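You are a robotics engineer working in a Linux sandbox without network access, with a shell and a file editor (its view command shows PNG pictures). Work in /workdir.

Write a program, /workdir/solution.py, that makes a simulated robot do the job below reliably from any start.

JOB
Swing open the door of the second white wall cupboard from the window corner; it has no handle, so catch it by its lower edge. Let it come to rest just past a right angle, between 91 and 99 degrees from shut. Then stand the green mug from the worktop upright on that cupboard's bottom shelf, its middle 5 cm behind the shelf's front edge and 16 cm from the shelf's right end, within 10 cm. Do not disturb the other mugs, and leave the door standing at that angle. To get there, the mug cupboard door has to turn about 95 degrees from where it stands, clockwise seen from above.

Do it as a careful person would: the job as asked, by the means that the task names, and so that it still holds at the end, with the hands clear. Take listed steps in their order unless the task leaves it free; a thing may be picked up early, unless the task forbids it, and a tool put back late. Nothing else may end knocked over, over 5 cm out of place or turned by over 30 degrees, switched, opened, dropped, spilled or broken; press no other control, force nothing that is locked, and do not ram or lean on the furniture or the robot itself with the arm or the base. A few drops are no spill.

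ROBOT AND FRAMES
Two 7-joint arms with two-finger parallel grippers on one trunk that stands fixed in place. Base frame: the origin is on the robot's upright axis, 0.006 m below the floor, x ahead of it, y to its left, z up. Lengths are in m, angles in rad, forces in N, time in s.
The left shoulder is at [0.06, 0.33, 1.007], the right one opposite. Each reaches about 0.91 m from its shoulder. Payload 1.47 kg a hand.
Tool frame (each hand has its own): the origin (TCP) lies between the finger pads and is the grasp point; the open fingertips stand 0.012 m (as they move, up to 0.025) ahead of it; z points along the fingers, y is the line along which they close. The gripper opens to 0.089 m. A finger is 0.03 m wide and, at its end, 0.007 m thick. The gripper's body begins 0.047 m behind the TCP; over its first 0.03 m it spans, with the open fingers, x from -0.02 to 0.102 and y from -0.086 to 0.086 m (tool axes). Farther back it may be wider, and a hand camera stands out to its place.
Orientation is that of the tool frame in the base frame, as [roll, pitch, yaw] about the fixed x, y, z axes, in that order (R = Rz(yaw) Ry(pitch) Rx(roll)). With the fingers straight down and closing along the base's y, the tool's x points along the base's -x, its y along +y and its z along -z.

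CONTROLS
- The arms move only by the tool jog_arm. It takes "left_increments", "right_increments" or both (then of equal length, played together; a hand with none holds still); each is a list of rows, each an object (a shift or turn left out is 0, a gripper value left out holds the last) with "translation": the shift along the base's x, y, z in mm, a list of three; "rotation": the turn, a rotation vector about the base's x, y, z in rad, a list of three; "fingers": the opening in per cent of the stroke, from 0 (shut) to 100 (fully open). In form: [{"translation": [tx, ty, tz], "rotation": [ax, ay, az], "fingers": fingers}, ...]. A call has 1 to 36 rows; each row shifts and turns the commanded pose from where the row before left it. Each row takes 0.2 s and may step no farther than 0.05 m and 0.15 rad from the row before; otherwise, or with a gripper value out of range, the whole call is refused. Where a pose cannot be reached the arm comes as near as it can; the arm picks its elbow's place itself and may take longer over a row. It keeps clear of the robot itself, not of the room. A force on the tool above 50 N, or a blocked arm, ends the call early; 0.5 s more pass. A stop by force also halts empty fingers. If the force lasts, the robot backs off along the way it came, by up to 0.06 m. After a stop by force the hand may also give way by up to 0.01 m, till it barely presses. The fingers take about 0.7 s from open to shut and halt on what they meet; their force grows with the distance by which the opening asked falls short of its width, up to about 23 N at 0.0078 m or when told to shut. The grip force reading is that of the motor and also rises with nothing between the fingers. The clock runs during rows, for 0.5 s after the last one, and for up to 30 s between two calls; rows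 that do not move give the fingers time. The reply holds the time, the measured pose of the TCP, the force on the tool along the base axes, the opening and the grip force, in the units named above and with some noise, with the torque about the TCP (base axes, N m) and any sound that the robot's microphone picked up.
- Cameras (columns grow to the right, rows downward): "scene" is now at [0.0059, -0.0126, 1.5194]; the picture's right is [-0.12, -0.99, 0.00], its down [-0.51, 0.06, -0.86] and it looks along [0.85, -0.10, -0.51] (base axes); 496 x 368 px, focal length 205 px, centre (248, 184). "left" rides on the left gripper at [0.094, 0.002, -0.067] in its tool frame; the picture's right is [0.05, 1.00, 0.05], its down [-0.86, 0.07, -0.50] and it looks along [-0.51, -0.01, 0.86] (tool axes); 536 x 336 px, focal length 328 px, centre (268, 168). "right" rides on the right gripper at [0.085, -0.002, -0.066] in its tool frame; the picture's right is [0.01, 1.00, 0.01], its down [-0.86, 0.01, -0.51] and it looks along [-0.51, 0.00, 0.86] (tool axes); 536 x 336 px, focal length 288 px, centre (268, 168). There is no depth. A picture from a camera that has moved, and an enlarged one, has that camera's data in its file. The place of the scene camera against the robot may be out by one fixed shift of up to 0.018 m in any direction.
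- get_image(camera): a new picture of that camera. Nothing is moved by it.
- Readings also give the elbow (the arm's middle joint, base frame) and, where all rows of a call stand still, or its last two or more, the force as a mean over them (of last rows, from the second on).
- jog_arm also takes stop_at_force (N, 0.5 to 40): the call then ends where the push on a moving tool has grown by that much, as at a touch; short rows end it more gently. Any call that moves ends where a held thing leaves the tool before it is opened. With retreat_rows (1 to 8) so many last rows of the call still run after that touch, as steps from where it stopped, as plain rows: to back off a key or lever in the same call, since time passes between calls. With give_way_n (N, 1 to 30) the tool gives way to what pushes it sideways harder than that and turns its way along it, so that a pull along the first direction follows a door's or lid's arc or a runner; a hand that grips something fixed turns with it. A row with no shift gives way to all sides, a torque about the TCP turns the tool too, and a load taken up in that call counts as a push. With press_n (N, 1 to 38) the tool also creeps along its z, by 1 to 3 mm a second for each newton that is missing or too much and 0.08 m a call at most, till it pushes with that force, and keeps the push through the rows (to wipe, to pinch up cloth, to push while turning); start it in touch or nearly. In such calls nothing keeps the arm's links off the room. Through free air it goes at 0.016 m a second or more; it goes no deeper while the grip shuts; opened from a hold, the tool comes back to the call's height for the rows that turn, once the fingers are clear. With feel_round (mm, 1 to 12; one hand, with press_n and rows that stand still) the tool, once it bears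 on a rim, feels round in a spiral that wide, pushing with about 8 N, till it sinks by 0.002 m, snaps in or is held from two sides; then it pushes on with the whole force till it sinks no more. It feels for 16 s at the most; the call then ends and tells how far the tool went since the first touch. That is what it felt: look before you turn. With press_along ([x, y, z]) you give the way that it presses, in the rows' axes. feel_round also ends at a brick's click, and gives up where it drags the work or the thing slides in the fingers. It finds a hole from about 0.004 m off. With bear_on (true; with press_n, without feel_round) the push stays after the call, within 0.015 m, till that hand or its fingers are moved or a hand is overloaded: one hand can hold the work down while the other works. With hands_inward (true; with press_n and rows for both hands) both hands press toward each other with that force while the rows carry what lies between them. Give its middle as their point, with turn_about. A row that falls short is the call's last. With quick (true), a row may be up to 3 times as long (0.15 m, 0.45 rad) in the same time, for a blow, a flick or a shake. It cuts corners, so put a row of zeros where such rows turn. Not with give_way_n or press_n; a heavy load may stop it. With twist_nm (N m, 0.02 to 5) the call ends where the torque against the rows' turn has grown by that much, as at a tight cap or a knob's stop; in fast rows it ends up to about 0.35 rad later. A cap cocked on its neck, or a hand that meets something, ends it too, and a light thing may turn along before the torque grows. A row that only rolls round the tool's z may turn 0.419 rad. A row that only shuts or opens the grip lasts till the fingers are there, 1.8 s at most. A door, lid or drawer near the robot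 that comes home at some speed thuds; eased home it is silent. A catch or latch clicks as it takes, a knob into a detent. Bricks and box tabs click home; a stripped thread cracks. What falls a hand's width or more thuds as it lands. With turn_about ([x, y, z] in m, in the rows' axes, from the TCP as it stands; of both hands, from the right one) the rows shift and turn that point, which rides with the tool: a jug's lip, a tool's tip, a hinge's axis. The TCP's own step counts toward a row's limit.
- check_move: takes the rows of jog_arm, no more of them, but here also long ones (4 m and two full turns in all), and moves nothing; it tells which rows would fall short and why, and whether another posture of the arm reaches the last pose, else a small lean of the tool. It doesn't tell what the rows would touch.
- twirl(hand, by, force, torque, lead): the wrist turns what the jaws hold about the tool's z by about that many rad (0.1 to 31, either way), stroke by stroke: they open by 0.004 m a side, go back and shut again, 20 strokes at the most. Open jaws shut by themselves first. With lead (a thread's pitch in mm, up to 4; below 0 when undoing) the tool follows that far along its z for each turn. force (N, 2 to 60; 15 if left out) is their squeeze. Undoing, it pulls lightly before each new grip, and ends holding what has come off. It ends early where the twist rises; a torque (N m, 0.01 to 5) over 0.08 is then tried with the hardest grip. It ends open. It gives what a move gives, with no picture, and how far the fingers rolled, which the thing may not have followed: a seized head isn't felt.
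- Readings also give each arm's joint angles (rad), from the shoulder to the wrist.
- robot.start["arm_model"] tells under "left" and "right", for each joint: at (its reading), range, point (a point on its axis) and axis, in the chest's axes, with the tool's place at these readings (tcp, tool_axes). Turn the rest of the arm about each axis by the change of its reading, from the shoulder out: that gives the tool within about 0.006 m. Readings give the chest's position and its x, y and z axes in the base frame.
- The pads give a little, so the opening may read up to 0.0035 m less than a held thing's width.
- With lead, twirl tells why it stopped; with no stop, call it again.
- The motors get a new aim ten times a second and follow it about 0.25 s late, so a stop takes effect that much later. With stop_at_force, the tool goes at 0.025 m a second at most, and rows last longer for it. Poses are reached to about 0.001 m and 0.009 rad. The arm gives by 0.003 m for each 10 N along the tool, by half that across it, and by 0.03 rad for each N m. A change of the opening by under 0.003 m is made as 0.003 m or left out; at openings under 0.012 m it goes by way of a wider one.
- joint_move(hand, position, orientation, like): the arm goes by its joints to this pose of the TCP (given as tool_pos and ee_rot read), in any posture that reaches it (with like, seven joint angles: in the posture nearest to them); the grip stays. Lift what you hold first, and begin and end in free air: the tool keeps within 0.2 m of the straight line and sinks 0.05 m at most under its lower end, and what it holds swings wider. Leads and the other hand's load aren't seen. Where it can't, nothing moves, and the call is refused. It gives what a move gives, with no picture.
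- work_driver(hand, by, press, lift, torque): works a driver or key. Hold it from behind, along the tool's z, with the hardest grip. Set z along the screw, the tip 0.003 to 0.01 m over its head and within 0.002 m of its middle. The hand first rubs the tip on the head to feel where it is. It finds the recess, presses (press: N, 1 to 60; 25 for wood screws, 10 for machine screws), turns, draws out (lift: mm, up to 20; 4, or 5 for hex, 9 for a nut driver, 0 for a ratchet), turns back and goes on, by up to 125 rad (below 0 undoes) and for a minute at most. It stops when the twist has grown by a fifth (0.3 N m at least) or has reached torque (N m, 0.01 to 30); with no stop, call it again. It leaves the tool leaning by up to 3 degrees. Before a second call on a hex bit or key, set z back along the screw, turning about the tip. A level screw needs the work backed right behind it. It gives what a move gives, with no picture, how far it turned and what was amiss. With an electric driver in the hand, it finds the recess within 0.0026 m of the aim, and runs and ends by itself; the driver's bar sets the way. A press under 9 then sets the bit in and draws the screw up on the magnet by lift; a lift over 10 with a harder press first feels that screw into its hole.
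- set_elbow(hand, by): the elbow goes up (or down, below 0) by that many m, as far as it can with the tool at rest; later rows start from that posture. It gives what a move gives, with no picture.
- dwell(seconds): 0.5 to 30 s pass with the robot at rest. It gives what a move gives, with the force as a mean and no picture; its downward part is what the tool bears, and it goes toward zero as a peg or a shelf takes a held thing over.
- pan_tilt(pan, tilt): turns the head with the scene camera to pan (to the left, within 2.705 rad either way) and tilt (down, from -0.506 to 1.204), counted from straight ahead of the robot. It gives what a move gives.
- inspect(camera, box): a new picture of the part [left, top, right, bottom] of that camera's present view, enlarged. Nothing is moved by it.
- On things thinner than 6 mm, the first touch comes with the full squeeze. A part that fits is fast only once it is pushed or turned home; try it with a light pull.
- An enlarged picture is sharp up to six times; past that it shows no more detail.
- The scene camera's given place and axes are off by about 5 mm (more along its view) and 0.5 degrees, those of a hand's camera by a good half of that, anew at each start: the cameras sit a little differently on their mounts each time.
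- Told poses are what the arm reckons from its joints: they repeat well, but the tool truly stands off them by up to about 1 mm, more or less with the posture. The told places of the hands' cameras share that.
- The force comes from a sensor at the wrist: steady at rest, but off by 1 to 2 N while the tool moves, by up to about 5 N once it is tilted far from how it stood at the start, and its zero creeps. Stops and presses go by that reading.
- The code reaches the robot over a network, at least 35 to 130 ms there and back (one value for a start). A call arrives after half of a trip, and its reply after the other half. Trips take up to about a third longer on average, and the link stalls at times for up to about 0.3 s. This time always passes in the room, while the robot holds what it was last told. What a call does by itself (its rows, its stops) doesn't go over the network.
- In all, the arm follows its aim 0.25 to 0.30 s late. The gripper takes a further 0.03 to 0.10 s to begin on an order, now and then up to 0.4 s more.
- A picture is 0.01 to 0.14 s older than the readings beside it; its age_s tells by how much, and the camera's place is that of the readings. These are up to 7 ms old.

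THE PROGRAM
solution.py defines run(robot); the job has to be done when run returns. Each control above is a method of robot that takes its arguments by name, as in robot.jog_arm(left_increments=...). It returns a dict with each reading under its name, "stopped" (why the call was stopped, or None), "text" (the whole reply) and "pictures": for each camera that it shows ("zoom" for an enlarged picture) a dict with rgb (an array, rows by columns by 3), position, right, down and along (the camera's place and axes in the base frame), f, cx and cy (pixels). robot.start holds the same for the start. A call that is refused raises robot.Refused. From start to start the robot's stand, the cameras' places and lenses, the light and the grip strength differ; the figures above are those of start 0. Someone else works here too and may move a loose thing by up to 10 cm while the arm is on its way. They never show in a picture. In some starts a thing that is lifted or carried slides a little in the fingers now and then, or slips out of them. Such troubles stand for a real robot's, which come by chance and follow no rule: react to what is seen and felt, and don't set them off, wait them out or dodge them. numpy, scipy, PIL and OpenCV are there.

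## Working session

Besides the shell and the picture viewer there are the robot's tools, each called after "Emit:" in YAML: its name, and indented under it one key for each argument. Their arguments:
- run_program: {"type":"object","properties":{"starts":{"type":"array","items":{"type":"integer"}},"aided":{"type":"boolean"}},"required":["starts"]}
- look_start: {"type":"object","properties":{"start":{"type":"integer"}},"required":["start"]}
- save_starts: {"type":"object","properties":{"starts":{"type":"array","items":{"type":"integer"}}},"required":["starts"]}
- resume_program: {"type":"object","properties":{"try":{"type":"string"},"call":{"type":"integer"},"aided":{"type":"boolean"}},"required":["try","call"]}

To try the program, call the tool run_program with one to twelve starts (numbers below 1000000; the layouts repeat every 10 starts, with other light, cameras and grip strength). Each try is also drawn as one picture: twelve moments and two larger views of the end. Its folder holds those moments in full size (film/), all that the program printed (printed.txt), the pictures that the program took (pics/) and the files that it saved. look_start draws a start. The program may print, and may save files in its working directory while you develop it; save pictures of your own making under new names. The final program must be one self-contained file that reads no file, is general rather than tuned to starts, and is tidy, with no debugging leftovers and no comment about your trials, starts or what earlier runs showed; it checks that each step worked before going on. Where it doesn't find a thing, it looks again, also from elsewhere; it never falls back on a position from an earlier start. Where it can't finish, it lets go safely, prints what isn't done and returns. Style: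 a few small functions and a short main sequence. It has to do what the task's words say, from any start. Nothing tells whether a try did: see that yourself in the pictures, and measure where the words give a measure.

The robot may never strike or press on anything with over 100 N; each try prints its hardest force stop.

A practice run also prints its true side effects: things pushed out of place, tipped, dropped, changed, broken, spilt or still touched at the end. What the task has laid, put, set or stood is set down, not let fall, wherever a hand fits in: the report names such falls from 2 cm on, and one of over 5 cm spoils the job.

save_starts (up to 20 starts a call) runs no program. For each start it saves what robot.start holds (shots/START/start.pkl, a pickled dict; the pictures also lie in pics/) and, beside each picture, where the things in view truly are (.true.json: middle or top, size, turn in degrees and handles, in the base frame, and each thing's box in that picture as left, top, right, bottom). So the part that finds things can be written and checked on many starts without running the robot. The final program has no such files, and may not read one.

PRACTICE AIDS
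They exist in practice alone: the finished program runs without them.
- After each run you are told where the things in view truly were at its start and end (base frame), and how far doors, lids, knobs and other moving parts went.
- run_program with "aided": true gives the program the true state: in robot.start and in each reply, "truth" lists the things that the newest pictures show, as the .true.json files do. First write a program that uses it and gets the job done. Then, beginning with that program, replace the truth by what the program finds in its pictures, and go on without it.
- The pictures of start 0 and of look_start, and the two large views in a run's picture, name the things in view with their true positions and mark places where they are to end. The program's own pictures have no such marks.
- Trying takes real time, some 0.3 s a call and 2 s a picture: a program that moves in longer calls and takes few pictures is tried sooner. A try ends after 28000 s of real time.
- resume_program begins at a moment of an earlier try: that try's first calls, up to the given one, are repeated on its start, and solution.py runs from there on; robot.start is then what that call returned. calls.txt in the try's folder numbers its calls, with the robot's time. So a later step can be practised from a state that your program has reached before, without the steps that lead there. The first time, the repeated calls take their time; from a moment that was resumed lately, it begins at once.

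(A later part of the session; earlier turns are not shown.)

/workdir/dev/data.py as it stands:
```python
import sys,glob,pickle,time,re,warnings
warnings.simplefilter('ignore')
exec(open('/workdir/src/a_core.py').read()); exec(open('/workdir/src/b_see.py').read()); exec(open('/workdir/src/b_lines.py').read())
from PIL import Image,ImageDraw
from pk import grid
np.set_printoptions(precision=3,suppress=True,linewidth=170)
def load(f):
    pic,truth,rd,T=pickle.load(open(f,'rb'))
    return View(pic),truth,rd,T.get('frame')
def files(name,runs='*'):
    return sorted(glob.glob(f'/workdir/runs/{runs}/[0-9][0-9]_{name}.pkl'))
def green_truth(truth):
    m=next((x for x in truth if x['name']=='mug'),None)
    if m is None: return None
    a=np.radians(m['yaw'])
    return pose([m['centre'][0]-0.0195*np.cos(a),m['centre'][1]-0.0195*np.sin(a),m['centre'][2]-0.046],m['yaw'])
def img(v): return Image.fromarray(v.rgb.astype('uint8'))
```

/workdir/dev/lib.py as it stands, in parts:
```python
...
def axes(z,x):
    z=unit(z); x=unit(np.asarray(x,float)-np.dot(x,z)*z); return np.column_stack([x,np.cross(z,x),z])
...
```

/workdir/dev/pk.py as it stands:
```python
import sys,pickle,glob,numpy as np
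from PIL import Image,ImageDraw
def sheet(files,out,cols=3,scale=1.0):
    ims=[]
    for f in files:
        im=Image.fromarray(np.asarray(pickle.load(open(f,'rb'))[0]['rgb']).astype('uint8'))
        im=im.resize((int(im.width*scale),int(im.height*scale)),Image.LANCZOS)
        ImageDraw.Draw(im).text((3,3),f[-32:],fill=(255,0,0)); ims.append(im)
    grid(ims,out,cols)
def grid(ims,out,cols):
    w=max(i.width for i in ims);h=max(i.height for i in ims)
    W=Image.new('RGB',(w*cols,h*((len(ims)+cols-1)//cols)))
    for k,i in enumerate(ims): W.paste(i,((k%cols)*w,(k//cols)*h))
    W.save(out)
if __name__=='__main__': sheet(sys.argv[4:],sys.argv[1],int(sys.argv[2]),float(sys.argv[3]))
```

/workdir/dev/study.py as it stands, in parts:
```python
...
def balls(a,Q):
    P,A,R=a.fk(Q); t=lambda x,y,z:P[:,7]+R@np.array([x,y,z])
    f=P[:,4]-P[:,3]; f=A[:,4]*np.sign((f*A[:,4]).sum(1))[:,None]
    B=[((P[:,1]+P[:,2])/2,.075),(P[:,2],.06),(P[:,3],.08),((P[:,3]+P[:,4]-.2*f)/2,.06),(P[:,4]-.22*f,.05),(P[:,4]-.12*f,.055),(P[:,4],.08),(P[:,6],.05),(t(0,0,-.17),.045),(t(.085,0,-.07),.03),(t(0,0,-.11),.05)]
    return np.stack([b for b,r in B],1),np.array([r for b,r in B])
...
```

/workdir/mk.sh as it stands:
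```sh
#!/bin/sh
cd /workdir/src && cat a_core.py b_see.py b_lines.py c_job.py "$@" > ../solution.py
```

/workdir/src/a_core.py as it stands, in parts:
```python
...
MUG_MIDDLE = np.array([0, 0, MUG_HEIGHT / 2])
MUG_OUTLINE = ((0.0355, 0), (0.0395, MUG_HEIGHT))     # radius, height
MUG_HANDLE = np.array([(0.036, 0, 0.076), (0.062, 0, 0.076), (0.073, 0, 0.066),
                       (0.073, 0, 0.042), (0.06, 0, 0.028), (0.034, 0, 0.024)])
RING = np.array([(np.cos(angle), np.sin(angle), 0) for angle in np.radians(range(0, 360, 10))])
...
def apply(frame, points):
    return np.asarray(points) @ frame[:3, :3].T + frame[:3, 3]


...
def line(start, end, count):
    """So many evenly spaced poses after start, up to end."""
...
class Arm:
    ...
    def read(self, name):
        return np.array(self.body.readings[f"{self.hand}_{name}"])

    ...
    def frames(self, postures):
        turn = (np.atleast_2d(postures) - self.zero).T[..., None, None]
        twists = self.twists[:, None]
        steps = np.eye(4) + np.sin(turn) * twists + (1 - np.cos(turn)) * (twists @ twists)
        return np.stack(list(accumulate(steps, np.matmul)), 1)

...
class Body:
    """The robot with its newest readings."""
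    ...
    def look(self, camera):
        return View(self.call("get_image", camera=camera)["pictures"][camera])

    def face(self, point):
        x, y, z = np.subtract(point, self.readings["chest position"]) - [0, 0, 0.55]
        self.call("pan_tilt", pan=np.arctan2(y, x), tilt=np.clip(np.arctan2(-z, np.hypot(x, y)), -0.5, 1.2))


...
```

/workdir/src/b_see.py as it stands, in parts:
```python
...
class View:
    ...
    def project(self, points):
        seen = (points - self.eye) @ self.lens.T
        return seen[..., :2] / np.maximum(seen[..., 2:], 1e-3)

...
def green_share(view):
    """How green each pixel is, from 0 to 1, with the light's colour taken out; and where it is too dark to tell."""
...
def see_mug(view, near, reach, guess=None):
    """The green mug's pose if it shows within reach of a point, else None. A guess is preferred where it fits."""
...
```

```bash
cd /workdir; cat runs/020_start80/log.txt; cat dev/t_plan.py; cat > dev/ov.py <<'E'
from data import *
class FR:
    def __init__(s,rd): s.start=rd
ims=[]
for f in sys.argv[2:]:
    v,_,rd,F=load(f); b=Body(FR(rd)); arm=b.right
    im=img(v).resize((v.rgb.shape[1]*2,v.rgb.shape[0]*2),Image.LANCZOS); d=ImageDraw.Draw(im)
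    for c,r in zip(arm.balls(arm.read('joint angles'))[0],arm.radii):
        n=c-v.eye; D=norm(n); n/=D; u=np.cross(n,[0.3,0.2,1]); u/=norm(u); w=np.cross(n,u)
        P=v.project(c+r*(RING[:,:1]*u+RING[:,1:2]*w))*2+1
        if abs(P).max()<5000: d.line([tuple(p) for p in P]+[tuple(P[0])],fill=(255,0,0))
    ims.append(im)
grid(ims,sys.argv[1],2)
E
cd dev; python3 ov.py /tmp/a.png ../runs/020_start80/*.pkl
```

```text
 119.1 [ 0.047  0.15  -0.449  1.492  0.356  1.374  0.506] [-0.023 -0.588 -0.217] x[ 0.97 -0.24 -0.02] z[ 0.05  0.31 -0.95]
 119.1 [[-0.506 -0.818 -0.188]
 [-0.49  -0.803 -0.043]
 [-0.44  -0.788 -0.05 ]
 [-0.32  -0.747  0.02 ]
 [-0.225 -0.718  0.015]
 [-0.11  -0.683  0.008]
 [-0.032 -0.635 -0.074]
 [-0.03  -0.626 -0.102]
 [ 0.055 -0.631 -0.152]
 [-0.041 -0.665 -0.169]
 [-0.013 -0.555 -0.131]
 [-0.023 -0.589 -0.216]]
 119.1 [[0.466 0.431 0.367 0.27  0.17  0.04  0.021 0.052 0.112 0.139 0.097 0.163]]
import sys,time,pickle,json; sys.path.insert(0,'/workdir/dev')
exec(open('/workdir/src/a_core.py').read())
import kin
np.set_printoptions(precision=3,suppress=True,linewidth=170)
class View:
    def __init__(s,p): pass
class Fake:
    def __init__(s,start): s.start=start
def setup(i):
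    O,F,s=kin.frame(i); T=np.eye(4); T[:3,:3]=F; T[:3,3]=O
    b=Body(Fake(s)); r=Room(T); return b,r
def teleport(arm,room,way):
    q=arm.read('joint angles')[None]; out=[]
    for g in way:
        q,e=arm.follow(q,g[None],5); out.append((q[0],e[0]))
    T=arm.frames(q)[0,-1]@arm.home
    arm.body.readings[arm.hand+'_joint angles']=q[0]; arm.body.readings[arm.hand+'_tool_pos']=T[:3,3]
    import warnings; warnings.simplefilter('ignore')
    arm.body.readings[arm.hand+'_ee_rot']=Rotation.from_matrix(T[:3,:3]).as_euler('xyz')
    return out
def hooked(room,angle,radius,yaw,depth=0.02,z=0.0):
    return room.frame@pose(apply(pose(yaw=-angle),[depth,-radius,z]),yaw,60)@inv(pose(HOOK))
if __name__=='__main__':
  for i in range(10):
    b,r=setup(i); a=b.right; r.mug=r.frame@pose([-0.12,-0.557,-0.425])
    t=time.time()
    ways=[];keys=[]
    for end,rad,y0,y1 in product((95,85,75,65),(0.36,0.42,0.48),(50,65),(80,100,120)):
        ways.append([hooked(r,0,rad,y0,-0.05,-0.06),hooked(r,0,rad,y0,0.05,-0.04)]+[hooked(r,end*f,rad,y0+(y1-y0)*min(1,1.5*f)) for f in np.linspace(0,1,10)]); keys.append((end,rad,y0,y1))
    c,k,lead=plan(a,r,ways,[(95-k[0])*1.0 for k in keys],95)
    print(i,round(c,2),keys[k],round(time.time()-t,1))
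    teleport(a,r,lead); o=teleport(a,r,ways[k])
    print('   ',o[0][0],o[-1][0],np.array([strain(a,r,q[None],95)[0] for q,e in o]).round(2))
```

View /tmp/a.png

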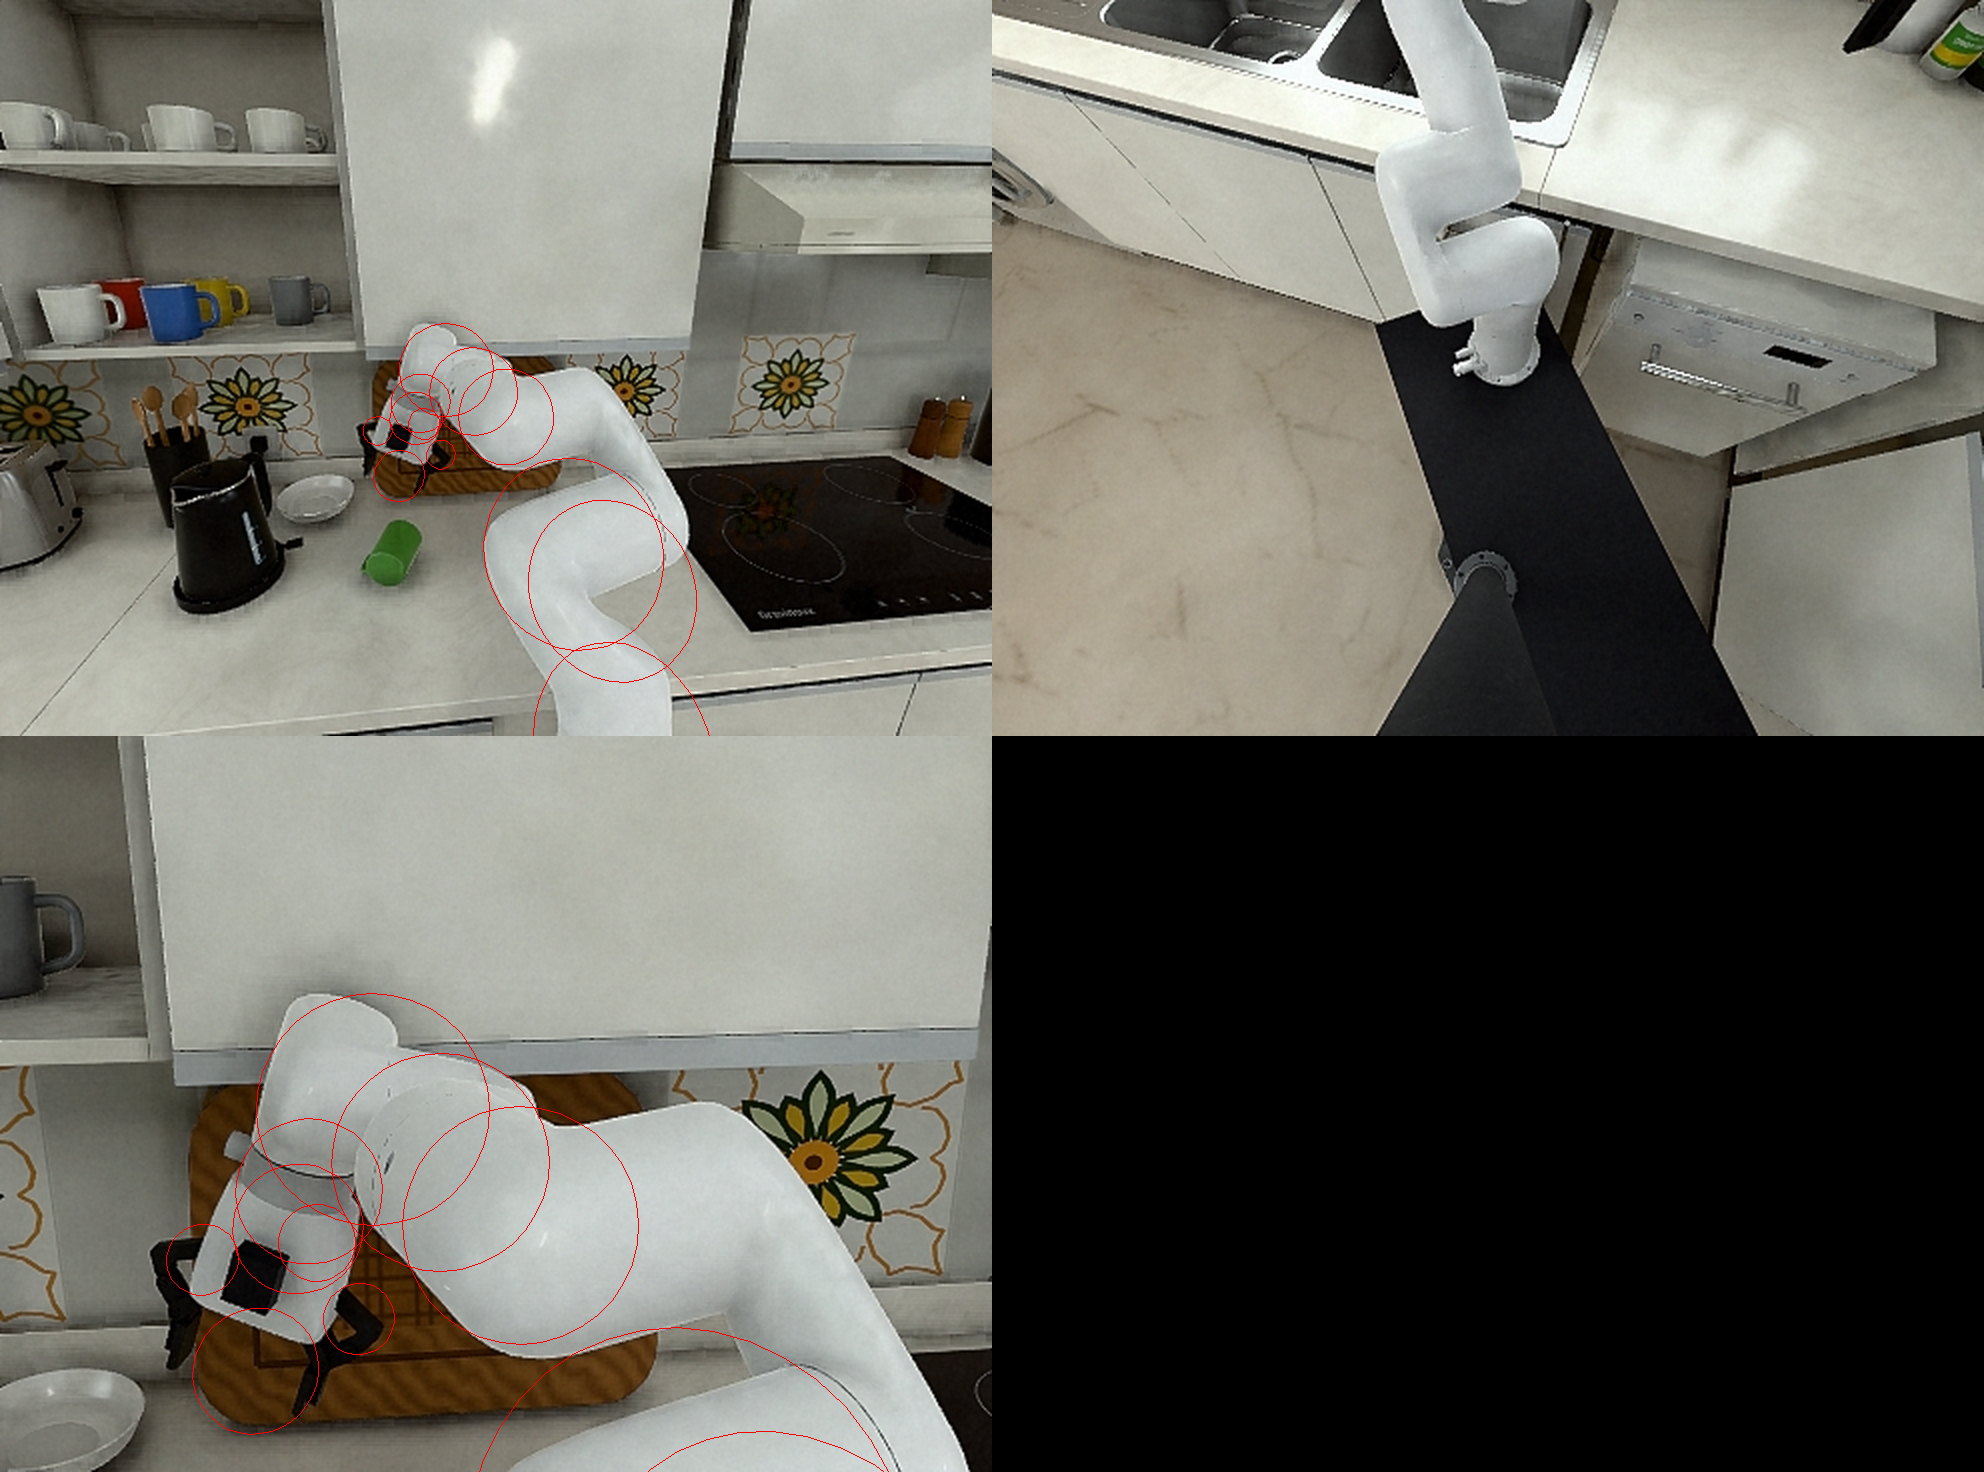

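```bash
cd /workdir; cat > src/z_shape.py <<'E'

_f2 = forecast
def forecast(arm, room, leads, ways, swing_to):
    r = _f2(arm, room, leads, ways, swing_to)
    if len(leads) == 1:
        b = arm.balls(arm.read('joint angles'))[0]
        arm.body.face(b[3]); arm.body.look('scene')
    return r
E
./mk.sh z_log.py z_shape.py
```

```text
(no output)
```

Emit:
run_program:
  starts: [70]

```text
start 70: the program ran to its end; ended at 165 s after 92 calls; force stops 0; side effects: none; picture: runs/021_start70/film.png
truly, at the start (base frame, m): mug cupboard door middle [0.828, -0.242, 1.796], turned to 0.0 degrees (shut 0.0, open 100.0); mug middle [0.565, -0.387, 0.962], turned -40.0 degrees
truly, at the end (base frame, m): mug cupboard door middle [0.797, 0.165, 1.796], turned to 95.0 degrees (shut 0.0, open 100.0); mug middle [0.835, -0.362, 1.405], turned -6.0 degrees; mug middle [0.892, -0.457, 1.405], turned -131.0 degrees; mug middle [0.908, -0.259, 1.405], turned -129.0 degrees; teacup middle [0.779, -0.429, 1.686], turned -101.0 degrees; teacup middle [0.864, -0.319, 1.686], turned -89.0 degrees; mug middle [0.995, -0.334, 1.405], turned -128.0 degrees; kettle lid middle [0.816, -0.232, 1.131], turned to -0.0 degrees (shut 0.0, open 82.0); teacup middle [0.91, -0.483, 1.686], turned -131.0 degrees; mug middle [1.007, -0.139, 1.405], turned -130.0 degrees; teacup middle [0.99, -0.32, 1.686], turned -159.0 degrees
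truly, parts that move: mug cupboard door turns from 0 (shut) to 100 (open) degrees: 0 at the start, 0 to 95 on the way, 95 at the end; kettle switch turns from 0 (shut) to 14 (open) degrees: 0 at the start, 0 to 0 on the way, 0 at the end; kettle lid turns from 0 (shut) to 82 (open) degrees: -0 at the start, -0 to -0 on the way, -0 at the end; dishwasher start button slides from 0 (shut) to 2 (open) mm: -0 at the start, -0 to -0 on the way, -0 at the end
Done: the mug stands on the shelf and the door at 94 degrees.
```

```bash
cd /workdir/dev; python3 - <<'E'
from data import *
class FR:
    def __init__(s,rd): s.start=rd
v,_,rd,F=load('../runs/020_start80/01_scene.pkl'); b=Body(FR(rd))
for arm in b.right,b.left:
    T=arm.frames(np.zeros(7))[0]
    print(np.array([apply(T[k],arm.pivots[k]) for k in range(7)])); print(np.array([T[k][:3,:3]@arm.axes[k] for k in range(7)])); print(T[-1]@arm.home)
arm=b.right;T=arm.frames(arm.read('joint angles'))[0]
print(np.array([inv(F)[:3,:3]@T[k][:3,:3]@arm.axes[k] for k in range(7)]))
E
```

```text
[[ 0.06  -0.33   1.007]
 [ 0.06  -0.33   1.007]
 [ 0.06  -0.33   1.3  ]
 [ 0.112 -0.33   1.3  ]
 [ 0.035 -0.33   1.643]
 [ 0.035 -0.33   1.643]
 [-0.041 -0.33   1.74 ]]
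[[ 0.  0.  1.]
 [ 0.  1. -0.]
 [-0. -0.  1.]
 [ 0.  1.  0.]
 [ 0. -0.  1.]
 [ 0.  1. -0.]
 [ 0.  0.  1.]]
[[-1.    -0.     0.    -0.041]
 [ 0.    -1.     0.    -0.33 ]
 [ 0.     0.     1.     1.889]
 [ 0.     0.     0.     1.   ]]
[[ 0.06   0.33   1.007]
 [ 0.06   0.33   1.007]
 [ 0.06   0.33   1.3  ]
 [ 0.112  0.33   1.3  ]
 [ 0.035  0.33   1.643]
 [ 0.035  0.33   1.643]
 [-0.041  0.33   1.74 ]]
[[ 0.  0. -1.]
 [ 0.  1.  0.]
 [-0.  0. -1.]
 [-0.  1.  0.]
 [ 0.  0. -1.]
 [-0.  1.  0.]
 [-0.  0. -1.]]
[[-1.    -0.     0.    -0.041]
 [ 0.    -1.    -0.     0.33 ]
 [ 0.    -0.     1.     1.889]
 [ 0.     0.     0.     1.   ]]
[[ 0.     0.     1.   ]
 [-0.677  0.736  0.   ]
 [ 0.11   0.101  0.989]
 [-0.294  0.954 -0.065]
 [ 0.955  0.29  -0.06 ]
 [-0.262  0.922  0.284]
 [ 0.053  0.308 -0.95 ]]
```

```bash
cd /workdir/dev; cat > ov2.py <<'E'
from data import *
class FR:
    def __init__(s,rd): s.start=rd
B=np.array([(1,0,0,90,55),(2,10,0,200,55),(2,50,20,290,60),(3,50,-70,295,50),(3,15,-85,360,40),(3,-25,-70,430,45),(3,-25,0,430,50),
(4,-25,-10,530,50),(4,-25,-20,635,60),(5,-100,0,635,50),(5,-100,0,700,45),(6,-100,0,770,45),(6,-185,0,810,30),(6,-100,60,820,30),(6,-100,-60,820,30),(6,-100,0,882,45)])
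ims=[]
for f in sys.argv[3:]:
    v,_,rd,F=load(f); b=Body(FR(rd)); S=1.3
    im=img(v).resize((int(v.rgb.shape[1]*S),int(v.rgb.shape[0]*S)),Image.LANCZOS); d=ImageDraw.Draw(im)
    for arm in b.right,b.left:
      T=arm.frames(arm.read('joint angles'))[0]@inv(arm.frames(np.zeros(7))[0])
      for l,*c,r in B:
        c=apply(T[l],arm.pivots[1]+np.array(c)/1000); r=r/1000
        n=c-v.eye; D=norm(n); n/=D; u=np.cross(n,[0.3,0.2,1]); u/=norm(u); w=np.cross(n,u)
        P=v.project(c+r*(RING[:,:1]*u+RING[:,1:2]*w))*S+1
        if abs(P).max()<3000: d.line([tuple(p) for p in P]+[tuple(P[0])],fill=[(255,0,0),(0,0,255),(0,160,0)][l%3])
    ims.append(im)
grid(ims,sys.argv[1],int(sys.argv[2]))
E
ls ../runs/021_start70/*scene.pkl | wc -l; python3 ov2.py /tmp/a.png 3 ../runs/020_start80/*.pkl $(ls ../runs/021_start70/*scene.pkl | sed -n '3p;5p;6p;8p;10p;12p;14p;16p;17p')
```

```text
23
```

View /tmp/a.png

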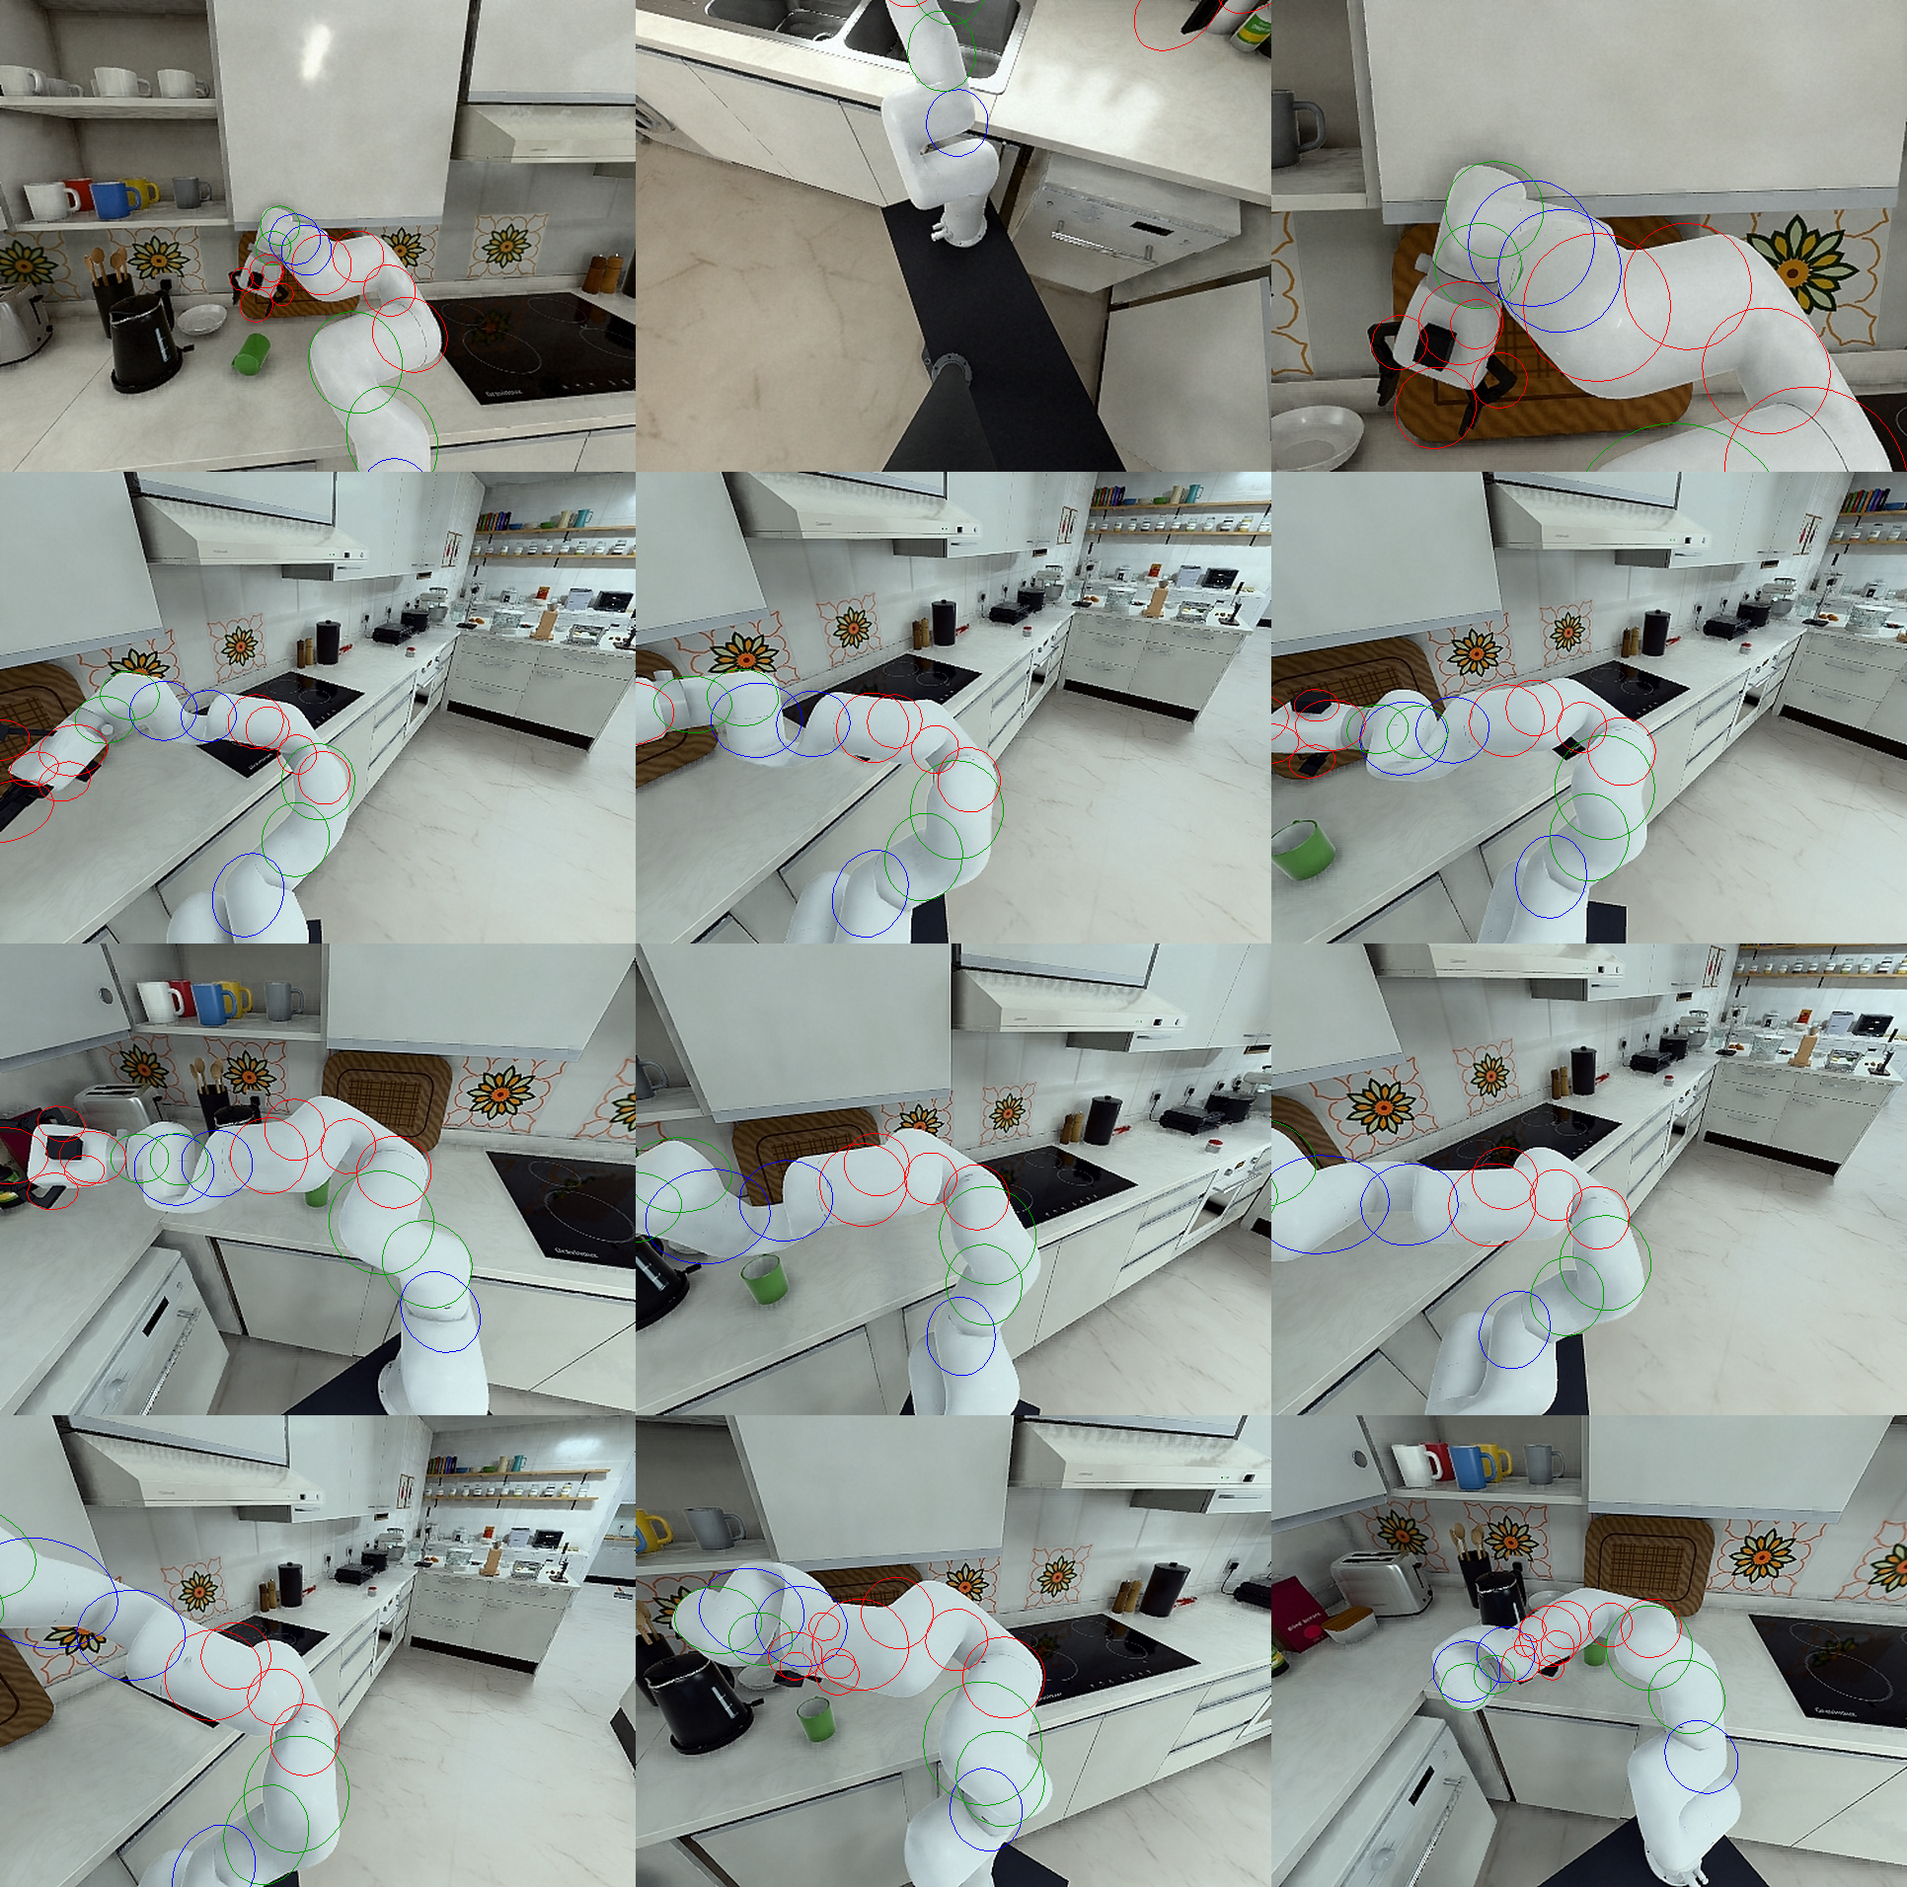

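```bash
cd /workdir/dev; cat > ovm.py <<'E'
from data import *
def draw(v,mug,col=(255,0,0),im=None):
    im=im or img(v); d=ImageDraw.Draw(im)
    if mug is None: return im
    for r,h in MUG_OUTLINE:
        P=v.project(apply(mug,RING*r+[0,0,h])); d.line([tuple(p) for p in P]+[tuple(P[0])],fill=col)
    d.line([tuple(p) for p in v.project(apply(mug,MUG_HANDLE))],fill=col)
    return im
if __name__=='__main__':
    ims=[]
    v,_,rd,F=load('../runs/018_start68/10_right.pkl')
    ref=see_mug(v,apply(F,[-0.07,-0.63,-0.385]),0.1)
    for n in (9,10,11,18,21,22):
        v,_,rd,F=load('../runs/018_start68/%02d_right.pkl'%n)
        m=see_mug(v,apply(ref,MUG_MIDDLE),0.15,ref)
        ims.append(draw(v,ref,(0,0,255),draw(v,m)))
        s,dk=green_share(v); ims.append(Image.fromarray(np.dstack([dk*255,s*255,s*0]).astype('uint8')))
    grid(ims,'/tmp/a.png',4)
E
python3 ovm.py
```

```text
(no output)
```

View /tmp/a.png

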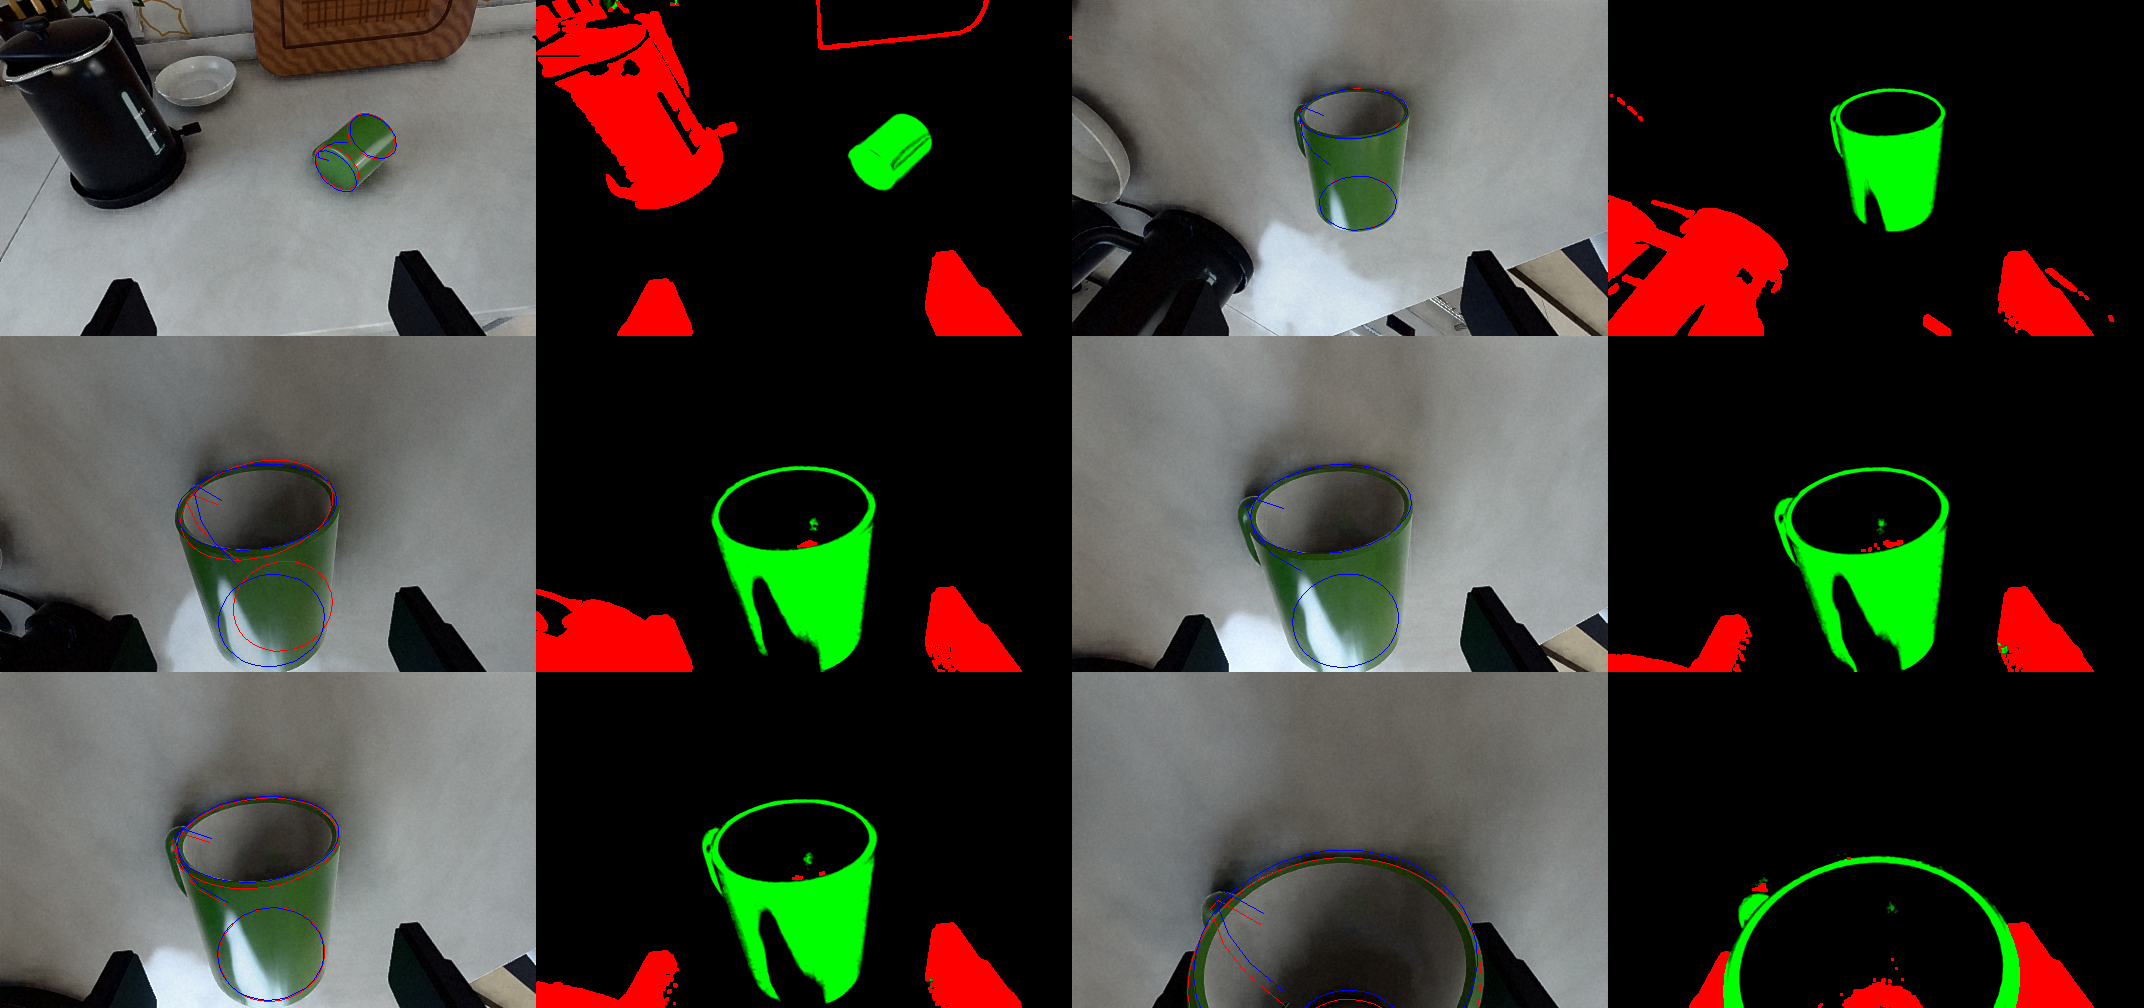

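```bash
cd /workdir/dev; cat t_mug.py; ls ../runs; ls ../runs/015_start40 ../runs/014_start10
```

```text
from data import *
name=sys.argv[1]; track=len(sys.argv)>2
ims=[];E=[]
for f in files(name):
    v,t,rd,T=load(f); M=green_truth(t)
    if M is None: continue
    t0=time.time()
    m=see_mug(v,apply(M,MUG_MIDDLE)+[0.02,0.02,0],0.15,M@pose([0.004,0.003,0.002],8) if track else None)
    if m is None: print(f,None); continue
    d=apply(m,MUG_MIDDLE)-apply(M,MUG_MIDDLE); tool=Rotation.from_euler('xyz',rd['right_ee_rot']).as_matrix()
    fw=tool[:,2]*[1,1,0]; fw/=norm(fw); e=np.array([d@fw,d@tool[:,1],d[2]])*1000
    rel=inv(M)@m; E.append(np.r_[e,np.degrees([m[:3,2]@fw,m[:3,2]@tool[:,1],np.arctan2(rel[1,0],rel[0,0])])])
    print(f[14:],E[-1].round(1),'score %.3f  %.1fs'%(see_mug.score,time.time()-t0))
    o=see_mug.outline; s,dr,k=o.seen,o.drawn(m),o.known; ims.append(Image.fromarray((np.dstack([s,dr,0.3*~k])*255).astype('uint8')).resize((s.shape[1]*3//2,s.shape[0]*3//2)))
print(np.median(E,0),np.std(E,0))
grid(ims,'/tmp/m.png',8)
002_start1
003_start0
004_start0
005_start1
006_start1
007_start1
008_start1
009_start1
010_start1
011_start1
012_start0
012_start1
013_start2
013_start3
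013_start4
013_start5
013_start6
013_start7
013_start8
013_start9
014_start10
014_start11
014_start13
014_start15
014_start16
014_start17
014_start19
014_start20
014_start23
014_start25
014_start29
014_start32
015_start40
015_start41
015_start42
015_start43
015_start44
015_start45
015_start46
015_start47
015_start48
015_start49
015_start50
015_start55
017_start10
017_start13
017_start25
017_start60
017_start61
017_start62
018_start10
018_start13
018_start61
018_start63
018_start64
018_start65
018_start66
018_start67
018_start68
018_start69
018_start70
018_start80
019_start69
020_start80
021_start70
../runs/014_start10:
01_first.pkl
02_lip.pkl
03_door.pkl
04_top.pkl
05_topzoom.pkl
06_hover.pkl
07_near.pkl
08_round.pkl
09_shut.pkl
10_carry0.pkl
11_carry2.pkl
12_carry7.pkl
13_carry10.pkl
14_down.pkl
15_after.pkl
16_door.pkl
calls.txt
film.png
log.txt
printed.txt
solution.py

../runs/015_start40:
01_first.pkl
02_high.pkl
03_highL.pkl
04_highR.pkl
05_highLL.pkl
06_highRR.pkl
calls.txt
film.png
log.txt
printed.txt
solution.py
```

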